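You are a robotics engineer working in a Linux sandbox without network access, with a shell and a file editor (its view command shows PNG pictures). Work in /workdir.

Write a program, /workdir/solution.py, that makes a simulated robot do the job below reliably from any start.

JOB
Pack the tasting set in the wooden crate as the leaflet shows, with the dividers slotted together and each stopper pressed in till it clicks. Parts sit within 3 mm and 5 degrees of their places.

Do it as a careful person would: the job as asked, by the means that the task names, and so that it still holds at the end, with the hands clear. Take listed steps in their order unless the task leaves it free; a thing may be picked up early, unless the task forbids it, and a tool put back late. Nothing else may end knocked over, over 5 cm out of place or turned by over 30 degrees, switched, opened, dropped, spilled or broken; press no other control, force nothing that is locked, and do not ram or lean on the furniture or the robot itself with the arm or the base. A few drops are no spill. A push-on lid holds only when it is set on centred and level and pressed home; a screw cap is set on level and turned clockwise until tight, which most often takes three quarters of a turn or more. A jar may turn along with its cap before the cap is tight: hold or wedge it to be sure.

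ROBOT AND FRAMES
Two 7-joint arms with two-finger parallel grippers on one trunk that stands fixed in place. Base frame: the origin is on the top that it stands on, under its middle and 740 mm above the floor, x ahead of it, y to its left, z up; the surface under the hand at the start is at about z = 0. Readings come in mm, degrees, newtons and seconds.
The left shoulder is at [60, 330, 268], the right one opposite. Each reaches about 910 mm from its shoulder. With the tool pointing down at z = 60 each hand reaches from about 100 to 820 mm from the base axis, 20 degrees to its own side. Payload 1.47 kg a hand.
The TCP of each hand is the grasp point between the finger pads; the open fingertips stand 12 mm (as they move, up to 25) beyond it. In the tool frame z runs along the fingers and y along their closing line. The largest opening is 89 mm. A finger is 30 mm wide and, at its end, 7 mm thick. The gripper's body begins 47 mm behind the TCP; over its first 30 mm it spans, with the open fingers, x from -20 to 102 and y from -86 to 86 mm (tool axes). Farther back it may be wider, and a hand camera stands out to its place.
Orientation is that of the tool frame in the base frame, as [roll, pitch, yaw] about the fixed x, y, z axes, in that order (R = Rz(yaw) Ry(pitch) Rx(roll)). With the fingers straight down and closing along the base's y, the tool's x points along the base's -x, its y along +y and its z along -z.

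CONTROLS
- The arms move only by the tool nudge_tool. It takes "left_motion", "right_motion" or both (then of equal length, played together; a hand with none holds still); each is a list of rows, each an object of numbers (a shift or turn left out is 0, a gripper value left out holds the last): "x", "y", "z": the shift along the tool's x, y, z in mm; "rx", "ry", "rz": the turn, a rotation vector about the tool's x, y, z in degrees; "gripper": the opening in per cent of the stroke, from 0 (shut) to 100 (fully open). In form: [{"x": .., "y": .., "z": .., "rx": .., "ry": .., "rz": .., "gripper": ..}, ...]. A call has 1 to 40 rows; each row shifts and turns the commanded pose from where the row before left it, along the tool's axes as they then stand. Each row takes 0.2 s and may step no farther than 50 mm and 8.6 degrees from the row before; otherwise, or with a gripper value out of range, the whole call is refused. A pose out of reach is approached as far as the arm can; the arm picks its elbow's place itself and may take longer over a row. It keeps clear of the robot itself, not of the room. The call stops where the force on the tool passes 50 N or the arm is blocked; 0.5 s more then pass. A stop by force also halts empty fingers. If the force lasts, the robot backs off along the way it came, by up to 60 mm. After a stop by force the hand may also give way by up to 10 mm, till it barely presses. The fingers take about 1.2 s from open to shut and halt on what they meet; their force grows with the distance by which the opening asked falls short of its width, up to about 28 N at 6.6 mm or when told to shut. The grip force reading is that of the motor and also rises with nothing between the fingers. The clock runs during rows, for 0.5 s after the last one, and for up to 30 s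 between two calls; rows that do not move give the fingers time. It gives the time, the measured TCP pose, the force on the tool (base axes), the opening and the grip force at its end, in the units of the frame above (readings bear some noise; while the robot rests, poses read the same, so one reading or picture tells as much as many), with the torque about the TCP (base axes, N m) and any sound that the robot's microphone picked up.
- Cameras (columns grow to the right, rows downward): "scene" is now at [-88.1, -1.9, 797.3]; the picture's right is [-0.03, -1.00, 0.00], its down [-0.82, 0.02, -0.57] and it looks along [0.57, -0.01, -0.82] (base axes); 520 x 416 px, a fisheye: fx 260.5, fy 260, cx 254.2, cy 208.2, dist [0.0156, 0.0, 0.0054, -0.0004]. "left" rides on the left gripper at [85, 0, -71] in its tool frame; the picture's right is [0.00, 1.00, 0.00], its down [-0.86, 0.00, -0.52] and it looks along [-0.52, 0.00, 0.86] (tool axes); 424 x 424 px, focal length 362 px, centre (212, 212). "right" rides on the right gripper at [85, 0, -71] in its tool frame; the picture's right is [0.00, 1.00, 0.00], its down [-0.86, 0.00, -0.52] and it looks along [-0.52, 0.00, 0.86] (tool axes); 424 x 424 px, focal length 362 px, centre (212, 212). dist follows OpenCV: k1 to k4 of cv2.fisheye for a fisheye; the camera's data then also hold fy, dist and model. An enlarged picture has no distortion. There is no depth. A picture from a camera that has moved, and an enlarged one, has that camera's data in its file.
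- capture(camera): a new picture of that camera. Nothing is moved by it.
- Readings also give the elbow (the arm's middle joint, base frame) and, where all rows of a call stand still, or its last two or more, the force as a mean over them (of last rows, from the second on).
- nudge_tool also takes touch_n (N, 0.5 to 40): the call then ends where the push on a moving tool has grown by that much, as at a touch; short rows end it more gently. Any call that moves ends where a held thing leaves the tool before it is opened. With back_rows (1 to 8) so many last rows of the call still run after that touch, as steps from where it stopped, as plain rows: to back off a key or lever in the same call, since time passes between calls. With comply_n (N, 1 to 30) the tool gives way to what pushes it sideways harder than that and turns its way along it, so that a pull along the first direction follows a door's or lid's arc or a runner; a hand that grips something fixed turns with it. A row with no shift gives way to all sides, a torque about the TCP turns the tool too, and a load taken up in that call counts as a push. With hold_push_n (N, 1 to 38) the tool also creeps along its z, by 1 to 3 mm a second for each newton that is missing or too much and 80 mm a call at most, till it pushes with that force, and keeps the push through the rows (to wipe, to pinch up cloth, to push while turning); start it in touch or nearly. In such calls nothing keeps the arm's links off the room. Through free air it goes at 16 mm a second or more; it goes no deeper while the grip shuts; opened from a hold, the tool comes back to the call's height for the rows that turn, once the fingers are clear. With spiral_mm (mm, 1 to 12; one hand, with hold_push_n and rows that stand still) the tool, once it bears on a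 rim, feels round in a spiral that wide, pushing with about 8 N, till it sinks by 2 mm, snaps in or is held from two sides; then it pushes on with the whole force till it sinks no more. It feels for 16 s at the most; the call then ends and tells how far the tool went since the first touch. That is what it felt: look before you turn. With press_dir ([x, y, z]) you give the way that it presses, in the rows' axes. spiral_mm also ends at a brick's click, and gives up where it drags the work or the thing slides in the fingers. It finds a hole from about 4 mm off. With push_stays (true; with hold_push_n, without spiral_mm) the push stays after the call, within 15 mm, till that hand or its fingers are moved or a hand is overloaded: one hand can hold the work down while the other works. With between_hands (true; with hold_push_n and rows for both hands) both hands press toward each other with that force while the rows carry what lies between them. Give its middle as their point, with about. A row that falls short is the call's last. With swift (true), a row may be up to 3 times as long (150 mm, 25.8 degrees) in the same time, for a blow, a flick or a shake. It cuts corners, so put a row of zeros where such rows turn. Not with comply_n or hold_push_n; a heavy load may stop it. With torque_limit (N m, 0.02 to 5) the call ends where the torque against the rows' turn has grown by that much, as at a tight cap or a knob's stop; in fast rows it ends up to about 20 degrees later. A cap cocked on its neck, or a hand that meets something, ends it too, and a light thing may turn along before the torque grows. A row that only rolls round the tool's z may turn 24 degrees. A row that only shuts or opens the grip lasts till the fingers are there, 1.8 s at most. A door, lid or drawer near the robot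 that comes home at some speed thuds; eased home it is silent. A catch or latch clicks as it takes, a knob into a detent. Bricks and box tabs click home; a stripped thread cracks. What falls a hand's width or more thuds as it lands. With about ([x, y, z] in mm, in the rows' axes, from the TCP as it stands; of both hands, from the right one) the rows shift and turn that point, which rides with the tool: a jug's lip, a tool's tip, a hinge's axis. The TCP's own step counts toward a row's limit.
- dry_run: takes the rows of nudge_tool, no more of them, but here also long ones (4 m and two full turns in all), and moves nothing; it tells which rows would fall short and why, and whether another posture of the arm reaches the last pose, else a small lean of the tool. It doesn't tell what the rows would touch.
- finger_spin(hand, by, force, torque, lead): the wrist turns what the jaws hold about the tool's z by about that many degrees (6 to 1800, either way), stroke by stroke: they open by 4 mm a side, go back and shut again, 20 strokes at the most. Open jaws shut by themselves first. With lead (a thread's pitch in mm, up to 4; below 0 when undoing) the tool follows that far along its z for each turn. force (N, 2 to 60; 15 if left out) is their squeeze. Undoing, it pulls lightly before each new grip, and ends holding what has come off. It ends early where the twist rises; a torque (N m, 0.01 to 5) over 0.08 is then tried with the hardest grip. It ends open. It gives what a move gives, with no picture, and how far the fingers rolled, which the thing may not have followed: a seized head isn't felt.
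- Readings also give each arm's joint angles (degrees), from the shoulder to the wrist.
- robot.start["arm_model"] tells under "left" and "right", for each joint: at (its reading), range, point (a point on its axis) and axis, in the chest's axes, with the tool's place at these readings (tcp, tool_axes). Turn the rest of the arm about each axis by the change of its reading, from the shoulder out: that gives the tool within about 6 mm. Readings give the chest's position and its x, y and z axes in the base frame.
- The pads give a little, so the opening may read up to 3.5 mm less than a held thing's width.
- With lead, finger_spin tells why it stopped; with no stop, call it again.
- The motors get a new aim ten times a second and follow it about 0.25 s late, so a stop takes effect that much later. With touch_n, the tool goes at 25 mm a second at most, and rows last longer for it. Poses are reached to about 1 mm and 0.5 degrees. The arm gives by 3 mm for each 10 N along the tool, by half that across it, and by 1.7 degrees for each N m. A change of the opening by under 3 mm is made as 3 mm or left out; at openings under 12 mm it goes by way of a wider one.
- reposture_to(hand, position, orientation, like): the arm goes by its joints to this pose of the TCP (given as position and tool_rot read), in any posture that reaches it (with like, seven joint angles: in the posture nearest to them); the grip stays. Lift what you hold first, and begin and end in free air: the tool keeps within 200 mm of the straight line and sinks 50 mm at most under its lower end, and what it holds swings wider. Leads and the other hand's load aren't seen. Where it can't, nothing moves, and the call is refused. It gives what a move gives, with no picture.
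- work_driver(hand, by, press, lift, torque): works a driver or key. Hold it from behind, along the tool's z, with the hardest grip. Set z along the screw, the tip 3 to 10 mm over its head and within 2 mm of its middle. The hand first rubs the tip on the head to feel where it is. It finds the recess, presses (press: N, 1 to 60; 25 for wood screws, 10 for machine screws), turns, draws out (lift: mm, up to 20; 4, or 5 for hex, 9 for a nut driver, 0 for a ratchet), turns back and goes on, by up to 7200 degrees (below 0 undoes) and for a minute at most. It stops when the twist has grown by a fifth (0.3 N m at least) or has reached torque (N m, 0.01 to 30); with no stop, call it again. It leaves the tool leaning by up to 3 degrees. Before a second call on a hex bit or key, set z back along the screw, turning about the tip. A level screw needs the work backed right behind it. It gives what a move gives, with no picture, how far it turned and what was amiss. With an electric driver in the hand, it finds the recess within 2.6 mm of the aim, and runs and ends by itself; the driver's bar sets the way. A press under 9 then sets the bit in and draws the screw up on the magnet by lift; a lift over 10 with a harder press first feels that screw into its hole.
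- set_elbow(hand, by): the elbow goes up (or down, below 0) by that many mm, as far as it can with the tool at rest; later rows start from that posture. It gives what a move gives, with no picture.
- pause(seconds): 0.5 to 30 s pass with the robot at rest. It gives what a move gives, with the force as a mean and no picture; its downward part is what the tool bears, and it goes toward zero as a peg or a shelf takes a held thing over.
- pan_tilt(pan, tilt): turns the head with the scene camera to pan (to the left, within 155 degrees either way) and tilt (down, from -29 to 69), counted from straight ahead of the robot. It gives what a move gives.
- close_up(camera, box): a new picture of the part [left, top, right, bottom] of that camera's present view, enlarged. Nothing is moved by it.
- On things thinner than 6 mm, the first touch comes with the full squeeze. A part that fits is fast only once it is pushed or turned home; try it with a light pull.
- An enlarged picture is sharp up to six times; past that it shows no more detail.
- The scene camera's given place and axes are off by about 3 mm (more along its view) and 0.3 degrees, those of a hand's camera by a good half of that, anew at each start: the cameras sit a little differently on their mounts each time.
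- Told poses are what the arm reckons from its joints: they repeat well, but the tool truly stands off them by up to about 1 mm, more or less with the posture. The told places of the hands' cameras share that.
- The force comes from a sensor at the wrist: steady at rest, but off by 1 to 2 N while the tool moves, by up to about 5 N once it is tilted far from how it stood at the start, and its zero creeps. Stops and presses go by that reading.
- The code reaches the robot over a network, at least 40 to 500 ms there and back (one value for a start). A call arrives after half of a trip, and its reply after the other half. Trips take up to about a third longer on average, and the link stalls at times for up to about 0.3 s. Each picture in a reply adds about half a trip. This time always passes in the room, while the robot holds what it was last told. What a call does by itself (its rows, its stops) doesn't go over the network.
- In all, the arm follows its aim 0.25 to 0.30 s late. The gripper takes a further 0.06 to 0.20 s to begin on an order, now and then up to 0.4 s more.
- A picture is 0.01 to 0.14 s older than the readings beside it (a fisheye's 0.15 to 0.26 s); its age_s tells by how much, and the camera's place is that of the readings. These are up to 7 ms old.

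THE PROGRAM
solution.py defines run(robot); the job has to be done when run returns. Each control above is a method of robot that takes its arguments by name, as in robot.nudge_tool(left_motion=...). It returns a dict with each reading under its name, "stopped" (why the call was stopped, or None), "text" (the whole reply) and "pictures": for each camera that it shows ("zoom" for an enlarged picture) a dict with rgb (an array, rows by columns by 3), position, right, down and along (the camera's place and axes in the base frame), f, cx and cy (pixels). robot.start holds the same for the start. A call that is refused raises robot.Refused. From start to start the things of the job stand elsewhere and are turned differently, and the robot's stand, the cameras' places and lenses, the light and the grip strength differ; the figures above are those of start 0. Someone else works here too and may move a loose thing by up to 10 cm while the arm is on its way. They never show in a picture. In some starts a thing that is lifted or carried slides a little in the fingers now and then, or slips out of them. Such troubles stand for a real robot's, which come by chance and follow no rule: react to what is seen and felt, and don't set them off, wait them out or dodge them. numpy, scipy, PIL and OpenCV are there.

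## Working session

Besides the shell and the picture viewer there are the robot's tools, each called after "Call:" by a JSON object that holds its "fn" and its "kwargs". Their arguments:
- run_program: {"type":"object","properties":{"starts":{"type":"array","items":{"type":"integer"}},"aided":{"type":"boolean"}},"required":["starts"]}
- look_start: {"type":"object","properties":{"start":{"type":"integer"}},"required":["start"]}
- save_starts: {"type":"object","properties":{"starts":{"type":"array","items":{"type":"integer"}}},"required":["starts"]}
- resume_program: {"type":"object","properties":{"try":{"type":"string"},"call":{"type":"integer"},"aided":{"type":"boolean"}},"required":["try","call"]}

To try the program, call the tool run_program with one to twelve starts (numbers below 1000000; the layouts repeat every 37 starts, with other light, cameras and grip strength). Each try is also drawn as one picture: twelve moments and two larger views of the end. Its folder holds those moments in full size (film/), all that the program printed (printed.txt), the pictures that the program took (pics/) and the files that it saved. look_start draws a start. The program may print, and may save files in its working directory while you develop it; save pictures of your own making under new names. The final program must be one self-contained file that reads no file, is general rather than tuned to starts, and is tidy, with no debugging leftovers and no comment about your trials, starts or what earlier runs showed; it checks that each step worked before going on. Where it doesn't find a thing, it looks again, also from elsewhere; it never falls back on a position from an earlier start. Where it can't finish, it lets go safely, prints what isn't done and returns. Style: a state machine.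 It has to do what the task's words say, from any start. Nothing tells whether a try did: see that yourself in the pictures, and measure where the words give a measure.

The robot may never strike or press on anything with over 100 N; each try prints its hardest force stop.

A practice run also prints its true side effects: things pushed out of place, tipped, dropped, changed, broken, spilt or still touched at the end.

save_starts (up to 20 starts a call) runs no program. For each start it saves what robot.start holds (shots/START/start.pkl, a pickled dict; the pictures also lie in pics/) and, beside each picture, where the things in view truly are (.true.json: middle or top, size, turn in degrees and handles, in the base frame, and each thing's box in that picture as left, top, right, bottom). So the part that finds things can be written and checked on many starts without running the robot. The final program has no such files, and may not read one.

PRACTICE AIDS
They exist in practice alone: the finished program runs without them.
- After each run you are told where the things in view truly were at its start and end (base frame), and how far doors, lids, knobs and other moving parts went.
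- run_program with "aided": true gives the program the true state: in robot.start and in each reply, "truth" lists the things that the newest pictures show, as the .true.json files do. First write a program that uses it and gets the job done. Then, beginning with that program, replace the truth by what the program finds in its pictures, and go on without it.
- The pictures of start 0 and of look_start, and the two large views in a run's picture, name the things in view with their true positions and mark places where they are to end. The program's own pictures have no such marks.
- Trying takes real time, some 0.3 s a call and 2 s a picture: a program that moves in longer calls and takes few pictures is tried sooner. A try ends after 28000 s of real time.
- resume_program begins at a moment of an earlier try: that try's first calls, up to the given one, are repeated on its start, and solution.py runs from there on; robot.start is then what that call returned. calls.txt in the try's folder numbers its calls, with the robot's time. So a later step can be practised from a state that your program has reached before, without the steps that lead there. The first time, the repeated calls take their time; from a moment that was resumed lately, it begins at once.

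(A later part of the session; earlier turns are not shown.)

```bash
cd /workdir && ls && wc -l src/*
```

```text
base.py
build.py
cases.py
cl.py
collect.py
dev.py
devtail.py
ed.py
exp.py
fl.sh
kin.py
lg.sh
ov.py
pic.py
pics
replay.py
runs
shots
sm.py
solution.py
src
start0
tmp
tools.py
   131 src/a_geometry.py
   146 src/b_view.py
   170 src/c_robot.py
   137 src/d_fixtures.py
   321 src/e_solids.py
   176 src/f_dividers.py
   176 src/g_world.py
   372 src/h_plan.py
   183 src/i_arm.py
   858 src/j_job.py
  2670 total
```

```bash
cd /workdir && cat src/j_job.py
```

```text
# ---------------------------------------------------------------- the job

def camera_pose(x, y, z, yaw, dip):
    """The tool pose with the hand's camera at this place, looking that way (in degrees)."""
    R = tool_down(rad(yaw), rad(dip) - CAMERA_DIP)
    return Pose(np.array([x, y, z]) - R @ CAMERA_AT, R)


PARKED = {"left": Pose(np.array([-130.0, 750, 330]), tool_down(rad(30))),
          "right": Pose(np.array([150.0, -760, 350]), tool_down(rad(-150)))}
HEAD_POSES = [(-3, 62), (-15, 55), (12, 68)]
TOURS = [[camera_pose(*row) for row in rows] for rows in (
    [(220, -600, 430, 90, 65), (620, -330, 430, 180, 68), (540, -20, 430, 180, 72), (330, 130, 430, 180, 68),
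     (330, -130, 430, 180, 68), (400, -420, 430, 180, 72)],
    [(480, -560, 430, 120, 66), (330, -330, 430, -10, 64), (330, -20, 430, -20, 62), (260, 230, 430, -90, 62),
     (200, -120, 430, -110, 64)])]
SWING_HEIGHT = 290.0    # the arm changes its posture no lower than this
BERTH = 30.0            # is given to the other arm, as a moving hand cuts corners
CRATE_FIT = 0.25        # the score of a crate that is really there
CENTRED = 2.0           # a solid farther than this from its place is set in again
SEARCH = 1.6 * np.array([0 * X, 0 * X, X, -X, Y, -Y])    # how the aim is varied when a thing doesn't go in
MOST_TROUBLES, MOST_TRIES, MOST_STATES = 25, 24, 1200


class Job:
    """The state machine. Each state is a method that gives the next one."""

    def __init__(self, robot):
        self.robot, self.world, self.arms = robot, World(), Arms(robot)
        self.eyes, self.planner = Eyes(robot, self.arms), Planner(self.world, self.arms)
        self.hand = None        # the one at work; the other is parked
        self.plan = None
        self.place = None       # where in the crate the plan leads, if it does
        self.grasp = None       # how a thing is held, if one is
        self.waiting = None     # and how the other hand holds it, during a hand-over
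        self.strays = []        # dividers, where they were lost or found fallen
        self.exit = None        # the pose to back off to, while the fingers are among things
        self.views = []         # of the whole table, from the last survey
        self.tries = Counter()
        self.troubles = 0
        self.reviewed = self.crate_doubted = False

    def run(self):
        state = self.begin
        for _ in range(MOST_STATES):
            try:
                state = state()
            except (Trouble, self.robot.Refused) as trouble:
                print(f"Trouble in state {state.__name__}: {trouble}")
                self.troubles += 1
                state = self.recover if self.troubles < MOST_TROUBLES else None
            if state is None:
                break
        self.finish()

    # ------------------------------------------------------------ moving

    def load(self, gap=0.0):
        """The balls of the hand at work, at least that far open, and of what it holds."""
        held = [balls(self.grasp.thing.skin()[::2], 1.0)] if self.grasp else []
        return np.vstack([hand_balls(max(self.arms.gap(self.hand), gap)), *held])

    def try_travel(self, pose, q=None, gap=None, floor=None):
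        """Go to a pose, over all that is on the table; tells whether there was a way."""
        hand, arms = self.hand, self.arms
        load = self.load(gap or 0)
        if q is None:
            q = posture(hand, pose.p, pose.R)[0]
        if is_flipped(q) != is_flipped(arms.joints(hand)) and not self.flip_wrist(q, gap):
            return False
        for attempt in range(2):
            path = self.planner.route(hand, pose, q, load, floor or self.world.skyline()) or self.planner.route(hand, pose, q, load, RIM + 8)
            hindrance = arms.hindrance(hand, path) if path else "no route"
            if not hindrance:
                arms.move(hand, path, 35.0 if self.grasp else 45.0, gap=gap)
                arms.raise_elbow(hand, q)
                arms.reach(hand, pose)
                arms.rest()
                return True
            if attempt or is_flipped(q) or "no clear posture" in hindrance:
                return False
            high = arms.tool(hand).at_height(max(arms.tool(hand).p[2], SWING_HEIGHT))
            if not arms.hindrance(hand, [high]):
                arms.move(hand, [high])
            if arms.tool(hand).p[2] > 0.5 * SWING_HEIGHT:
                arms.reposture(hand, posture(hand, high.p, high.R)[0])

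    def flip_wrist(self, q, gap):
        """Flip the wrist, or flip it back, as that posture has it: high up, and well away from the shoulder."""
        hand = self.hand
        near = Pose(*forward(hand, q if is_flipped(q) else self.arms.joints(hand))[:2])
        x, y, _ = near.p - shoulder(hand)
        outward = heading(np.clip(math.atan2(y, x), -rad(45), rad(45)))
        for twist, (reach, rise) in product((180, 120, 240), ((300, 0), (360, 50))):
            high = Pose(shoulder(hand) + reach * outward, tool_down(near.yaw + rad(twist))).at_height(SWING_HEIGHT + rise)
            (first, short), (second, also_short) = (posture(hand, high.p, high.R, is_flipped(q) == after) for after in (False, True))
            if max(short, also_short) < 1 and is_flipped(second) == is_flipped(q) != is_flipped(first):
                if self.try_travel(high, first, gap) and self.arms.reposture(hand, second):
                    return True
        return False

    def work_free(self):
        """Leave a pose from which no route leads on: as far up as it goes, if need be aslant and with the tool turned."""
        hand, tool = self.hand, self.arms.tool(self.hand)
        outward, load = unit((tool.p - shoulder(hand)) * [1, 1, 0]), self.load()
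        for rise, aside, twist in product((140, 70, 20), (0, 90, -90, 180), (0, 30, -30)):
            shift = min(rise, SWING_HEIGHT + 50 - tool.p[2]) * Z + 70 * about_z(rad(aside)) @ outward
            goal = Pose(tool.p + shift, about_z(rad(twist)) @ tool.R)
            room = [self.world.clearance(*carried(load, pose.p, pose.R)) for pose in map(tool.towards, [goal] * 8, np.linspace(0, 1, 8))]
            if min(room) > min(room[0], 8) - 1 and not self.arms.hindrance(hand, [goal]):
                self.arms.move(hand, [goal], 18.0)
                return

    def travel(self, pose, q=None, gap=None, floor=None):
        if not self.try_travel(pose, q, gap, floor):
            raise Trouble("no way leads there")

    def park(self, floor=None):
        q = posture(self.hand, PARKED[self.hand].p, PARKED[self.hand].R)[0]
        way = PARKED[self.hand], q, None if self.grasp else STROKE, floor
        if not self.try_travel(*way):
            self.work_free()
            self.travel(*way)
        if np.abs(self.arms.joints(self.hand) - q).max() > rad(20):
            self.arms.reposture(self.hand, q)

    def use(self, hand):
        if self.hand not in (None, hand):
            self.park()
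        self.hand = hand

    def approach(self, station, gap=None):
        """Go to a station's backed-off pose; tells whether the arm got there and can go on in."""
        if (self.try_travel(station.above, station.q, gap)
                and not self.arms.hindrance(self.hand, [station.pose, station.pose.shifted(-8 * Z)])):
            return True
        self.planner.failed[self.hand] += [station.pose] * 2
        return False

    def is_at(self, pose):
        tool = self.arms.tool(self.hand)
        return dist(tool.p, pose.p) < 14 and tool.angle_to(pose) < rad(18)

    def go_in(self, station, pose, touch=5.0):
        """Go from a station's backed-off pose to a pose on its way; tells whether something was felt before."""
        hand, arms = self.hand, self.arms
        arms.reach(hand, station.above)
        self.exit = station.above
        return arms.move(hand, [pose], 10.0, touch) or arms.reach(hand, pose, touch)

    def feel_along(self, way, length, touch):
        """Go that way till something is felt, and ease off; gives how far the tool went."""
        hand, arms = self.hand, self.arms
        start, unloaded = arms.tool(hand), arms.force(hand)
        if arms.move(hand, [start.shifted(length * way)], 2.0, touch):
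            arms.rest()
        gone, push = (arms.tool(hand).p - start.p) @ way, (unloaded - arms.force(hand)) @ way
        if push > 2:
            arms.shift(hand, [(1 - push) / GIVE * way])
        return gone

    def sink_to(self, z, touch):
        """Feel straight down; gives how far above the height z the tool was stopped."""
        height = self.arms.tool(self.hand).p[2] - z
        return height - self.feel_along(-Z, height + 7, touch)

    def lower(self, station, sink, touch=4.0):
        """Go down till something is felt, about sink below a station; gives how far above that it was."""
        z = station.pose.p[2] - sink
        if self.go_in(station, station.pose.shifted(7 * Z), touch):
            return self.arms.tool(self.hand).p[2] - z
        return self.sink_to(z, touch)

    def back_off(self):
        if self.exit is not None:
            self.arms.move(self.hand, [self.exit], 18.0)
            self.arms.reach(self.hand, self.exit)
            self.arms.rest()
            self.exit = None

    def let_go(self):
        grasp, self.grasp = self.grasp, None
        self.arms.grip(self.hand, max(grasp.opening - 2, 0))
        self.back_off()

    def change_hands(self):
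        """Go on with the other hand, while this one stays where it is."""
        hand, arms = self.hand, self.arms
        load = [balls(self.grasp.thing.moved(arms.tool(hand)).skin())] if self.grasp else []
        self.world.other_arm = np.vstack([limb_balls(hand, arms.joints(hand), arms.gap(hand)), *load]) + [0, 0, 0, BERTH]
        self.hand, self.grasp, self.waiting = OTHER[hand], self.waiting, self.grasp

    # ------------------------------------------------------------ looking

    def shots_from(self, poses):
        shots = [self.eyes.shoot(self.hand) for pose in poses if self.try_travel(pose, gap=STROKE)]
        if not shots:
            raise Trouble("the camera can't be brought there")
        return shots

    def views_around(self, point, half, count):
        """Close views of a point from different sides, one after the other."""
        tried, taken = [], []
        while len(taken) < count and (pose := self.planner.viewpoint(self.hand, point, tried, taken)):
            tried.append(pose)
            if self.try_travel(pose, gap=STROKE):
                taken.append(pose)
                yield self.eyes.look(self.hand, point, half)

    def close_views(self, solid):
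        return list(self.views_around(solid.p, 4 * solid.shape.half, 3))

    def identify(self, views, sure, region=TABLE):
        """Find the solids that are still to be packed, beyond those that are sure."""
        world = self.world
        for view in views:
            view.hide(world.leaflet.out([x * X + up * LEAFLET_UP for x in (-200, 200) for up in (15, LEAFLET_LENGTH)]))
        finder = Finder(views, world.ground, region)
        for solid in world.contents() + sure:
            finder.explain(solid)
        world.loose = list(sure)
        for colour in (*reversed(COLOURS), "brown"):
            while shapes := [shape for shape, tint in world.unseen() if tint == colour]:
                solid = finder.next(shapes, colour)
                if solid is None:
                    break
                finder.explain(solid)
                world.loose.append(solid)

    def find_near(self, solid):
        """Find a solid that was left lying, and may have rolled."""
        count = len(self.world.loose)
        self.identify(self.close_views(solid), self.world.loose, (solid.p[:2] - 100, solid.p[:2] + 100))
        if len(self.world.loose) == count:
            raise Trouble(f"the {solid} has rolled away")

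    def check_free(self, view, point, but=None):
        """Make sure that no unknown glass or bottle stands near a point."""
        finder = Finder([view], self.world.ground, (point[:2] - 90, point[:2] + 90))
        for solid in self.world.loose + self.world.contents() + [but] * (but is not None):
            finder.explain(solid, 6.0)
        for colour in COLOURS:
            stranger = finder.next([GLASS, BOTTLE], colour)
            if stranger and stranger.fit > GOOD_FIT and showing(view, stranger)[0] > 0.6:
                raise Trouble(f"a {stranger} has been put near by")

    def find_again(self, thing):
        """Fit a thing anew, from the hand that is about to take it."""
        view = self.eyes.look(self.hand)
        if isinstance(thing, Divider) and thing.fallen:
            views = self.world.hide_known_edges([view, self.eyes.look("scene", thing.middle, 170)], thing)
            seen, value = fit_fallen(views, thing, 2 * np.eye(3)[:2], rad(1) * Z[None])
            if value < FALLEN_FIT:
                raise Trouble(f"the fallen {thing} isn't seen where it was")
            return seen
        if isinstance(thing, Divider):
            (near, value), (far, far_value) = (fit_divider([one], thing) for one in (view, self.eyes.look("scene", thing.p, 170)))
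            if max(value, far_value) < DIVIDER_FIT:
                raise Trouble(f"the {thing} isn't seen where it was")
            along = np.median(near.pose.into([thing.p, near.p, far.p])[:, 0])
            return replace(near, pose=near.pose.shifted(along * near.pose.R[:, 0])) if value > DIVIDER_FIT else thing
        views = [self.eyes.look(self.hand, thing.p, 40)] if thing.shape is STOPPER else [view]
        seen, value = track(views, thing, self.world.ground)
        if value < SEEN_FIT:
            seen, value = track([self.eyes.look("scene", thing.p, 110)], thing, self.world.ground)
            if value < SEEN_FIT or dist(seen.p, thing.p) > 3:
                self.planner.failed[self.hand].append(self.plan.pick.pose)
                raise Trouble(f"the {thing} isn't seen where it was")
            seen = thing
        self.check_free(view, thing.p, seen)
        return seen

    def sight_grasp(self, view):
        """See whether the held solid has slid down between the pads or turned there; one view hardly tells its distance."""
        tool, thing = self.arms.tool(self.hand), self.grasp.thing
        if abs(self.arms.gap(self.hand) - self.grasp.width) > min(5, 0.6 * self.grasp.width):
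            raise Trouble(f"the {thing} is no longer held as it was")
        if isinstance(thing, Solid):
            solid, (x, y, z) = thing.moved(tool), tool.R.T
            views = [self.eyes.look(self.hand, solid.p, 28)] if solid.shape is STOPPER else [view]
            pads = tool.out((tip_reach(self.grasp.width) - 8) * Z)
            best, top = solid, fit_solid(views, solid, 0.6 * tool.R.T, rad(1) * y)[1]
            for shift, swing, lead in ((5 * unit(y[2] * y - Z), [], 0.1), ([2 * x, 2 * z], rad(10) * y, 0.15)):
                seen, value = fit_solid(views, solid, shift, swing, (4.0, 2.0, 0.7), pivot=pads)
                if value > max(top + lead, SEEN_FIT) and dist(seen.along(-seen.shape.half), solid.along(-solid.shape.half)) > 3:
< truncated lines 288-539 >
...lf.exit = pick.pose.shifted(BACK_OFF * Z)
        if plan.dragged:
            return self.drag
        self.back_off()
        self.sight_grasp(self.eyes.look(self.hand))
        return self.hand_over if plan.handed else self.carry

    def seize(self, pick, grasp):
        """Go in and shut the fingers. For the edges of a divider, the fingertips go on down to what it lies on."""
        arms, thing = self.arms, pick.target
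        if self.go_in(pick, pick.pose, 2.5 if grasp.edgewise else 5.0):
            arms.shift(self.hand, [6 * unit(pick.way)])
            if dist(arms.tool(self.hand).p, pick.pose.p) > 4:
                self.planner.failed[self.hand].append(pick.pose)
                raise Trouble(f"the fingers met something on their way to the {thing}")
        if grasp.edgewise:
            self.feel_along(pick.pose.R[:, 2], 6.0, 2.5)
        arms.grip(self.hand, 0)
        gap = arms.gap(self.hand)
        if gap < 1 or abs(gap - grasp.width + 0.7) > (6.0 if grasp.edgewise or self.waiting else 2.5):
            arms.grip(self.hand, grasp.opening)
            self.planner.failed[self.hand].append(pick.pose)
            raise Trouble(f"the fingers didn't get hold of the {thing}")
        aside = (arms.tool(self.hand).into(thing.p) - grasp.thing.p) * [1, 0, 1]
        self.grasp = replace(grasp, thing=grasp.thing.moved(Pose(aside, np.eye(3))), width=grasp.width if self.waiting else gap)

    def hand_over(self):
        """Hold a divider out, and have the other hand take it by its top."""
        arms, eyes, giver = self.arms, self.eyes, self.hand
        meeting = self.planner.meeting(giver, is_flipped(arms.joints(giver)), self.grasp)
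        if meeting is None:
            raise Trouble("the hands can't meet")
        give, take = meeting
        self.travel(give.pose, give.q)
        self.sight_grasp(None)
        divider, grasp = self.grasp.thing.moved(arms.tool(giver)), divider_grasp(self.grasp.thing.length)
        self.change_hands()
        if not self.approach(take, grasp.opening):
            raise Trouble("the hands can't meet")
        views = [eyes.look(giver), eyes.look(self.hand), eyes.look("scene", divider.middle, 170)]
        seen, value = fit_fallen(views, divider, 2 * np.eye(3), arms.tool(giver).R.T * [[rad(2)], [rad(3)], [rad(1)]])
        if value < FALLEN_FIT / 3:
            raise Trouble(f"the {divider} isn't seen in the hand")
        pose = seen.pose @ take.target.pose.inverse() @ take.pose
        self.seize(replace(take, target=seen, pose=pose), grasp)
        self.plan = Plan(self.hand, grasp, self.plan.put, self.plan.put)
        self.change_hands()
        self.exit = give.above
        self.let_go()
        self.change_hands()
        return self.withdraw

    def withdraw(self):
        """End a hand-over: one hand leaves after the other, till only the one that holds the divider is at work."""
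        self.back_off()
        self.park()
        self.change_hands()
        if self.waiting:
            return self.withdraw
        self.world.other_arm = None
        return self.recover if self.plan.handed or not self.grasp else self.carry

    def put_station(self):
        goal = self.goal(self.place, self.grasp.thing)[0] if self.place else self.plan.put.target
        station = self.planner.station(self.hand, [goal], self.grasp, None, 0.0)
        if station is None:
            raise Trouble(f"the {self.grasp.thing} can't be put there as it is held")
        aside = about_z(station.pose.yaw) @ SEARCH[self.tries["seat", self.place] % len(SEARCH)]
        return replace(station, pose=station.pose.shifted(aside))

    def carry(self):
        """Bring the held thing over its goal, and make sure of both."""
        thing = self.grasp.thing
        put = self.put_station()
        if not self.approach(put):
            return self.carry
        view = self.eyes.look(self.hand)
        self.sight_grasp(view)
        if self.place is None:
            self.check_free(view, put.target.p, self.grasp.thing.moved(self.arms.tool(self.hand)))
        elif not self.sight_crate(view):
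            return self.carry
        elif self.place in self.world.packed:
            self.measure(view, self.place)
        self.plan.put = self.put_station()
        if not self.is_at(self.plan.put.above):
            return self.carry
        if self.place is None:
            return self.set_down
        return self.seat_divider if isinstance(thing, Divider) else self.seat_stopper if thing.shape is STOPPER else self.seat_solid

    def seat(self, tolerance, touch, eases=0):
        """Lower the held thing into its place and let go. Where it catches, press a little and give way to the side."""
        hand, arms, put = self.hand, self.arms, self.plan.put
        sink, unloaded = self.goal(self.place, self.grasp.thing)[1], arms.force(hand)
        height = self.lower(put, sink, touch)
        for _ in range(eases):
            if height > tolerance:
                arms.shift(hand, [-4 * Z])
                arms.shift(hand, [((arms.force(hand) - unloaded) / [2.5, 2.5, GIVE]).clip([-2, -2, 0], [2, 2, 4])])
                height = self.sink_to(put.pose.p[2] - sink, touch)
        if height < tolerance:
            self.let_go()
            return True
        self.back_off()
        if height > DIVIDER_HEIGHT + 10:
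            raise Trouble(f"something is in the way of the {self.grasp.thing}")
        self.tries["seat", self.place] += 1
        if self.tries["seat", self.place] % len(SEARCH) == 0:
            raise Trouble(f"the {self.grasp.thing} doesn't go in")
        return False

    def seat_divider(self):
        return self.tamp_divider if self.seat(12, 5.0, 4) else self.carry

    def seat_solid(self):
        if not self.seat(12, 3.0):
            return self.carry
        self.world.packed[self.place] = self.place
        self.tries["seat", self.place] = 0
        self.inspect(self.place)
        return self.choose

    def seat_stopper(self):
        if not self.seat(6, 3.0):
            return self.carry
        self.world.corked.add(self.place)
        return self.choose

    def set_down(self):
        """Leave the held thing on the table, to take it anew."""
        world, put = self.world, self.plan.put
        thing = put.target
        if isinstance(thing, Divider):
            self.lower(put, 0.0)
            self.let_go()
            return self.survey
        drop = thing.lowest - world.ground(thing.p[None])[0]
        early = self.lower(put, drop) > drop + (6 if thing.tilt < rad(10) or thing.shape is STOPPER else 3.5)
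        self.tries["land"] = self.tries["land"] + 1 if early else 0
        if self.tries["land"] % 2:
            self.planner.failed[self.hand].append(put.pose)
            raise Trouble(f"the {thing} lands on something")
        self.let_go()
        if early:       # at a second spot too: it has turned in the fingers
            return self.survey
        thing = replace(thing, p=thing.p - drop * Z)
        if thing.tilt < rad(10):
            world.loose.append(thing)
        else:
            self.find_near(thing)
        return self.choose

    def drag(self):
        """Draw a held solid along the table, bearing a little of its weight."""
        self.sweep(2.0)
        solid = self.grasp.thing.moved(self.arms.tool(self.hand))
        self.let_go()
        self.find_near(solid)
        return self.choose

    def push(self):
        """Push a fallen divider along with shut fingers."""
        pick = self.plan.pick
        self.planner.failed[self.hand].append(pick.pose)
        if self.go_in(pick, pick.pose, 2.5):
            self.arms.shift(self.hand, [2 * Z])
        self.sweep(0.0)
        self.strays.append(self.plan.grasp.thing.moved(self.arms.tool(self.hand)))
        self.back_off()
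        return self.find_rack

    def sweep(self, lift):
        """Move the tool along the table as far as the plan says, or till something is felt."""
        arms, plan = self.arms, self.plan
        start = arms.tool(self.hand).shifted(lift * Z)
        path = [start, start.shifted((plan.put.pose.p - plan.pick.pose.p) * [1, 1, 0])]
        if not arms.hindrance(self.hand, path):
            arms.move(self.hand, path, 8.0, 8.0)
        self.exit = arms.tool(self.hand).shifted(BACK_OFF * plan.pick.way)

    def centre(self):
        """Lift a solid that stands off the middle of its cell just clear of the floor, and shift it."""
        world, arms, place = self.world, self.arms, self.place
        self.tries["centre", place] += 1
        plan = self.plan = self.planner.best_plan(world.packed[place].moved(world.crate), [(0, [place.moved(world.crate)])])
        if plan is None:
            return self.choose
        self.use(plan.hand)
        if not self.approach(plan.pick, plan.grasp.opening):
            return self.choose
        self.inspect(place)
        solid = world.packed[place].moved(world.crate)
        plan.pick = self.planner.station(self.hand, [solid], plan.grasp, solid, 0.0)
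        if self.is_centred(place) or plan.pick is None or not self.is_at(plan.pick.above):
            return self.choose
        self.seize(plan.pick, plan.grasp)
        tool = arms.tool(self.hand)
        goal = tool.shifted(world.crate.out(place.p) - tool.out(self.grasp.thing.p)).at_height(tool.p[2])
        arms.move(self.hand, [tool.shifted(4 * Z)], 4.0)
        arms.reach(self.hand, goal.shifted(4 * Z), 4.0)
        self.sink_to(goal.p[2], 3.0)
        self.exit = goal.shifted(BACK_OFF * Z)
        self.let_go()
        self.inspect(place)
        return self.choose

    # ------------------------------------------------------------ states: pressing

    def feel_top(self, top, touch):
        """Come down on a point with shut fingers; gives how far above it they were stopped."""
        station = self.planner.press_station(self.hand, top)
        if station is None:
            raise Trouble("the fingers can't be brought there")
        if not self.is_at(station.above):
            self.travel(station.above, station.q)
        self.arms.grip(self.hand, 0)
        return self.lower(station, 0.0, touch)

    def tamp_divider(self):
        """Press a divider home, and feel that its top is level with the rim."""
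        world = self.world
        self.tries["tamp", self.place] += 1
        top = world.crate.out(self.place.pose.out(DIVIDER_HEIGHT * Z))
        height = self.feel_top(top, 9.0)
        self.back_off()
        if abs(height) > 2.5:
            raise Trouble(f"the {self.place} isn't in its seat")
        world.seated.append(self.place)
        return self.find_rack if world.missing_lengths() or any(other.fallen for other in world.dividers) else self.choose

    def press_stopper(self):
        """Press in small steps till it clicks, while keeping the fingers from dragging the bottle."""
        world, arms = self.world, self.arms
        self.tries["press", self.place] += 1
        self.use(self.hand or "right")
        stopper = stopper_on(world.packed[self.place].moved(world.crate))
        station = self.planner.press_station(self.hand, stopper.along(STOPPER.half))
        self.travel(station.above, station.q, 40.0)
        self.inspect(self.place)
        stopper, unloaded = stopper_on(world.packed[self.place].moved(world.crate)), arms.force(self.hand)
        if self.feel_top(stopper.along(STOPPER.half), 3.0) < -4:
            world.corked.remove(self.place)
            raise Trouble("the stopper isn't on its bottle")
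        shifts, clicked = [], False
        while not clicked and (push := arms.force(self.hand) - unloaded)[2] < 36 and len(shifts) < 16:
            shifts.append((push / 3).clip(-1, 1) * [1, 1, 0] - 2.5 * Z)
            arms.shift(self.hand, shifts[-1:])
            clicked = "snap" in arms.readings["text"] or "click" in arms.readings["text"]
        arms.shift(self.hand, [-shift for shift in reversed(shifts)])
        self.back_off()
        if clicked:
            world.pressed.add(self.place)
        self.arms.grip(self.hand, 40.0)
        self.inspect(self.place)
        return self.choose

    # ------------------------------------------------------------ states: ending and recovering

    def review(self):
        """Look the crate over from several sides."""
        world = self.world
        self.use("right")
        views = []
        for view in self.views_around(world.crate.p + CRATE_HEIGHT * Z, 160, 3):
            self.sight_crate(view)
            view.pose = world.crate.inverse() @ view.pose
            views.append(view)
        for view in views:
            view.pose = world.crate @ view.pose
        for place in list(world.packed):
            seen = self.sight_packed(views, place)
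            if seen is None and place not in world.corked:
                del world.packed[place]
            elif seen and dist(seen.p, place.p) > CENTRED + 1:
                world.packed[place] = seen
        self.reviewed = True
        self.tries["review"] += 1
        return self.survey if world.unseen() and self.tries["review"] < 3 else self.choose

    def recover(self):
        """Get the fingers out, put down what they still hold, and look at everything anew."""
        arms = self.arms
        arms.rest()
        if self.grasp and isinstance(self.grasp.thing, Divider):
            self.strays.append(self.grasp.thing.moved(arms.tool(self.hand)))
        if self.grasp and arms.gap(self.hand) < 0.5 * self.grasp.width:
            self.grasp = None
        if self.world.other_arm is not None:
            return self.withdraw
        self.back_off()
        if self.grasp is None:
            return self.survey
        self.place = None
        self.plan.put = self.planner.refuge(self.hand, self.grasp, self.plan.pick)
        self.travel(self.plan.put.above, self.plan.put.q)
        return self.set_down

    def finish(self):
        world = self.world
        try:
            while world.other_arm is not None:
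                self.withdraw()
            if self.grasp:
                self.travel(self.plan.pick.above, self.plan.pick.q)
                self.lower(self.plan.pick, 0.0)
                self.let_go()
            self.back_off()
            self.use(None)
        except (Trouble, self.robot.Refused) as trouble:
            print(f"The hand could not be cleared: {trouble}")
        undone = ([f"{seat} not seated" for seat in DIVIDER_SEATS if seat not in world.seated]
                  + [f"{place} not packed" for place in BOTTLE_PLACES + GLASS_PLACES if place not in world.packed]
                  + [f"{place} not centred" for place, solid in world.packed.items() if dist(solid.p, place.p) > 3]
                  + [f"stopper of the {place} not clicked in" for place in BOTTLE_PLACES if place not in world.pressed])
        print("Not done: " + ", ".join(undone) if undone else "The tasting set is packed.")


def run(robot):
    Job(robot).run()
```

```bash
cd /workdir && sed -n 286,542p src/j_job.py
```

```text
                seen, value = fit_solid(views, solid, shift, swing, (4.0, 2.0, 0.7), pivot=pads)
                if value > max(top + lead, SEEN_FIT) and dist(seen.along(-seen.shape.half), solid.along(-solid.shape.half)) > 3:
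                    best, top = seen, value
            self.grasp = replace(self.grasp, thing=best.moved(tool.inverse()))

    def crate_views(self, views):
        """The views, without what lies over the crate."""
        things = self.world.contents() + ([self.grasp.thing.moved(self.arms.tool(self.hand))] if self.grasp else [])
        views = [copy(view) for view in views]
        for view in views:
            view.free = view.free.copy()
            for thing in things:
                skin = thing.skin()
                view.hide(skin[skin[:, 2] > RIM - 5])
        return views

    def sight_crate(self, view):
        """Fit the crate anew; tells whether it is where it was. If it seems not to be, the arm makes way for a clear look."""
        world, edges = self.world, grid_edges(self.world.seated)
        near, scene = self.crate_views([view, self.eyes.look("scene", world.crate.p, 250)])
        clearest = scene if scene.sees(world.crate.out(edges[:, :3])).mean() > 0.15 else near
        crate, value = fit_crate([clearest], world.crate, edges=edges)
        if value < CRATE_FIT or dist(crate.p, world.crate.p) > 4:
            if self.crate_doubted:      # a clear look has only just confirmed it
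                self.crate_doubted = False
                return True
            self.park(RIM + 2 * BOTTLE.half)
            crate, value = find_crate([self.eyes.look("scene", world.crate.p, 300)])
            if value < CRATE_FIT:
                raise Trouble("the crate can't be seen")
            self.crate_doubted, world.crate = dist(crate.p, world.crate.p) < 3, crate
            return False
        if clearest is scene and near.sees(crate.out(edges[:, :3])).mean() > 0.2:
            trust = 0.25 if self.grasp and isinstance(self.grasp.thing, Divider) else 1.0      # it hides much
            crate = crate.towards(fit_crate([near], crate, (3, 1.5, 0.8), edges)[0], trust)
        self.crate_doubted, world.crate = False, crate
        return True

    def sight_packed(self, views, place):
        """The solid in a place of the crate, in the crate's frame, if it shows. A stopper tells where its bottle is."""
        world = self.world
        solid = world.packed.get(place, place).moved(world.crate)
        shown = stopper_on(solid, place in world.pressed) if place in world.corked else solid
        seen, value = fit_solid(views, shown, 3 * np.eye(3)[:2], [], (0.8, 0.7), RIM, samples=250)
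        if value > SEEN_FIT and dist(world.crate.into(seen.p)[:2], place.p[:2]) < 9:
            return replace(solid, p=solid.p + seen.p - shown.p).moved(world.crate.inverse())
        return None

    def measure(self, view, place):
        if self.grasp:
            view.hide(self.grasp.thing.moved(self.arms.tool(self.hand)).skin())
        self.world.packed[place] = self.sight_packed([view], place) or self.world.packed[place]

    def inspect(self, place):
        """Measure a solid in the crate from the hand that stands over it."""
        view, self.reviewed = self.eyes.look(self.hand), False
        self.sight_crate(view)
        self.measure(view, place)

    def is_centred(self, place):
        return dist(self.world.packed[place].p, place.p) < CENTRED or self.tries["centre", place] > 3

    # ------------------------------------------------------------ states: taking stock

    def begin(self):
        for hand in SIDE:
            self.hand = hand
            self.park(275.0)
        self.hand = None
        return self.survey

    def survey(self):
        """Find the crate and what stands around it with the scene camera."""
        world, eyes = self.world, self.eyes
        self.use(None)
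        for pan, tilt in HEAD_POSES:
            eyes.turn_head(pan, tilt)
            scene = eyes.calibrate([eyes.shoot("scene", np.array([320.0, y, 0]), 350) for y in (230, -240)])
            (world.crate, crate_fit), (world.mat, mat_fit) = find_crate(scene), find_mat(scene)
            if crate_fit > CRATE_FIT and mat_fit > 0.1:
                break
        else:
            raise Trouble("the crate can't be found")
        world.leaflet = find_leaflet(scene, world.mat)[0]
        self.use("right")
        views = eyes.calibrate(self.shots_from(TOURS[0]))
        world.mat = fit_mat(views, world.mat)[0]
        world.crate = fit_crate(self.crate_views(views), world.crate, (5, 2.5, 0.8), grid_edges(world.seated))[0]
        if eyes.correction is None:
            eyes.correction = register(scene, world.crate, world.mat)
            for view in scene:
                view.pose = eyes.correction @ view.pose
        self.views = views + scene
        world.leaflet, world.stand = find_leaflet(self.views, world.mat)[0], find_stand(self.views, world.mat)[0]
        cloth = find_cloth(self.views)
        world.cloth = cKDTree(cloth) if len(cloth) else None
        return self.take_stock

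    def take_stock(self):
        """Find the bottles, stoppers and glasses; look closer at doubtful ones, and from elsewhere for missing ones."""
        world, views, inspected = self.world, self.views, []
        for place in world.places_for(Solid(STOPPER, "brown", Z, Z)):      # a stopper may have slipped into a bottle
            stopper, value = fit_solid(views, stopper_on(world.packed[place].moved(world.crate)), np.eye(3)[:2], [])
            if value > GOOD_FIT and self.tries["press", place] < 2:
                world.corked.add(place)
        known = [solid for solid in world.loose if solid.fit > GOOD_FIT]
        fits = [track(views, solid, world.ground) for solid in known]
        sure = [seen for solid, (seen, value) in zip(known, fits) if value > GOOD_FIT and dist(seen.p, solid.p) < 2]
        self.identify(views, sure)
        for place in BOTTLE_PLACES + GLASS_PLACES:      # and another thing into its cell
            if place not in world.packed and (place.shape, place.colour) in world.unseen() and not world.free_seats():
                seen = self.sight_packed(views, place)
                if seen and all(dist(solid.p, world.crate.out(seen.p)) > 20 for solid in world.loose):
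                    world.packed[place] = seen
        if world.unseen():
            views += [self.eyes.develop(shot) for shot in self.shots_from(TOURS[1])]
            self.identify(views, sure)
        for _ in range(2):
            doubtful = [solid for solid in world.loose if solid not in sure and (solid.shape is STOPPER or solid.fit < GOOD_FIT)
                        and all(dist(solid.p, other.p) > 20 for other in inspected)]
            if doubtful:
                for solid in sorted(doubtful, key=lambda solid: solid.p[1]):
                    views += self.close_views(solid)
                inspected += doubtful
                self.identify(views, [solid for solid in world.loose if solid not in doubtful])
        for solid in list(world.loose):
            for place in world.places_for(solid):
                if solid.tilt < rad(10) and dist(world.crate.into(solid.p), place.p) < 10:
                    world.loose.remove(solid)
                    world.packed[place] = replace(place, p=np.append(world.crate.into(solid.p)[:2], place.p[2]))
        self.reviewed = False
        return self.find_rack if world.free_seats() else self.choose

    def find_rack(self):
        """Find the dividers in the rack. One that is missing there may have slipped into its seat."""
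        world = self.world
        self.use("left")
        x, y, _ = world.mat.out(RACK_AT)
        views = [self.eyes.look("scene", np.array([x, y, 30]), 220)]
        views += self.eyes.calibrate(self.shots_from([camera_pose(x, y - 125, 275, 90, 62), camera_pose(x - 110, y, 300, 10, 66)]))
        world.rack = find_rails(views, world.mat)
        world.dividers = find_dividers(views, world.rack, [seat.length for seat in world.free_seats()])
        if not world.missing_lengths():
            return self.choose
        self.park()
        view = self.eyes.look("scene", world.crate.p, 220)
        for seat in world.free_seats():
            if shows_seated(view, seat.moved(world.crate)) and self.tries["tamp", seat] < 3:
                self.place = seat
                return self.tamp_divider
        return self.find_fallen

    def find_fallen(self):
        """Look for a divider that has left the rack: where one was last lost or seen, at the rack, and at the crate."""
        world, length, searched, fits = self.world, self.world.missing_lengths()[0], [], []
        for pose in [stray.pose for stray in self.strays[:-4:-1]] + [world.rack, world.crate]:
            point = np.append(pose.p[:2], 30)
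            if all(dist(point, other) > 60 for other in searched) and all(value < 2 * FALLEN_FIT for _, value in fits):
                views = world.hide_known_edges([self.eyes.look("scene", point, 220), *self.views_around(point, 190, 3)])
                fits.append(search_fallen(views, Divider(length, pose), world.support_distance))
                searched.append(point)
        divider, value = max(fits, key=lambda fit: fit[1])
        if value < FALLEN_FIT:
            raise Trouble("a divider can't be found")
        world.dividers.append(divider)
        self.strays.append(divider)
        return self.choose

    # ------------------------------------------------------------ states: choosing

    def goal(self, place, thing):
        """Where the held thing is brought for a place, and how far it then still goes down."""
        crate = self.world.crate
        if isinstance(thing, Divider):
            return replace(place, pose=crate @ place.pose.shifted(48 * Z)), 48.0
        sink = 10.0 if thing.shape is STOPPER else 1.0
        bottle = place if self.tries["seat", place] % 3 == 1 else self.world.packed.get(place)
        goal = (stopper_on(bottle) if thing.shape is STOPPER else place).moved(crate)
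        return replace(goal, p=goal.p + sink * Z), sink

    def choose(self):
        """Plan the leaflet's next step."""
        world = self.world
        if seats := world.free_seats():
            options = [(divider, seat) for divider in world.dividers for seat in seats if divider.length == seat.length == seats[0].length]
            options.sort(key=lambda option: (not option[0].fallen,
                                             sum(dist(option[0].p, other.p) < 1.3 * RACK_PITCH for other in world.dividers),
                                             *(dist(p, shoulder("left")) for p in (option[0].p, world.crate.out(option[1].p)))))
            return self.plan_for(options)
        for place in world.packed:
            if place in world.corked - world.pressed and self.tries["press", place] < 8:
                self.place = place
                return self.press_stopper
            if not self.is_centred(place):
                self.place = place
                return self.centre
        for shape in (BOTTLE, STOPPER, GLASS):
            options = [(solid, places[0]) for solid in world.loose if solid.shape is shape for places in [world.places_for(solid)]
                       if places and self.tries["take", places[0], shape] < MOST_TRIES]
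            if options:
                options.sort(key=lambda option: (option[0].tilt > rad(10), dist(option[0].p, world.crate.p)))
                return self.plan_for(options)
        return None if self.reviewed else self.review

    def plan_for(self, options):
        """Take the first of these things that can be brought to its place, or nearer to it; else clear the way to one."""
        for thing, place in options:
            goal = self.goal(place, thing)[0]
            plan = self.planner.best_plan(thing, [(0, [goal])] + self.planner.resting_goals(thing))
            if plan is None and isinstance(thing, Divider) and thing.fallen:
                plan = self.planner.rescue_plan(thing, goal)
            if plan:
                self.plan, self.place = plan, place if plan.put.target is goal else None
                self.tries["take", place, getattr(thing, "shape", None)] += 1
                return self.take
        for thing, place in options:
            if self.tries["drag", place] < 3:
                self.plan, self.place = self.planner.shift_plan(thing, self.goal(place, thing)[0]), None
                if self.plan:
                    self.tries["drag", place] += 1
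                    return self.take
        for thing, place in options:
            for other in sorted(self.world.loose, key=lambda other: dist(other.p, thing.p))[1:4]:
                plan = dist(other.p, thing.p) < 170 and self.planner.best_plan(other, self.planner.resting_goals(other, thing))
                if plan and self.tries["clear", thing] < 3:
                    self.plan, self.place = plan, None
                    self.tries["clear", thing] += 1
                    return self.take
        for thing, place in options:
            self.tries["take", place, getattr(thing, "shape", None)] += MOST_TRIES // 3
        self.planner.failed = {hand: [] for hand in SIDE}
        raise Trouble("nothing of this step can be reached")

    # ------------------------------------------------------------ states: moving a thing

    def take(self):
        plan, arms, world = self.plan, self.arms, self.world
        self.use(plan.hand)
        if not self.approach(plan.pick, plan.grasp.opening):
            return self.choose
        things = world.dividers if isinstance(plan.pick.target, Divider) else world.loose
        index = things.index(plan.pick.target)
        things[index] = thing = self.find_again(plan.pick.target)
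        pick = plan.pick = self.planner.station(self.hand, [thing], plan.grasp, thing, 0.0, slanted=True)
        if pick is None:
            return self.choose
        if not self.is_at(pick.above):
            return self.take
        del things[index]
        if plan.grasp.width == 0:
            return self.push
        self.seize(pick, plan.grasp)
        if isinstance(thing, Divider):
            self.exit = pick.pose.shifted(BACK_OFF * Z)
        if plan.dragged:
            return self.drag
        self.back_off()
```

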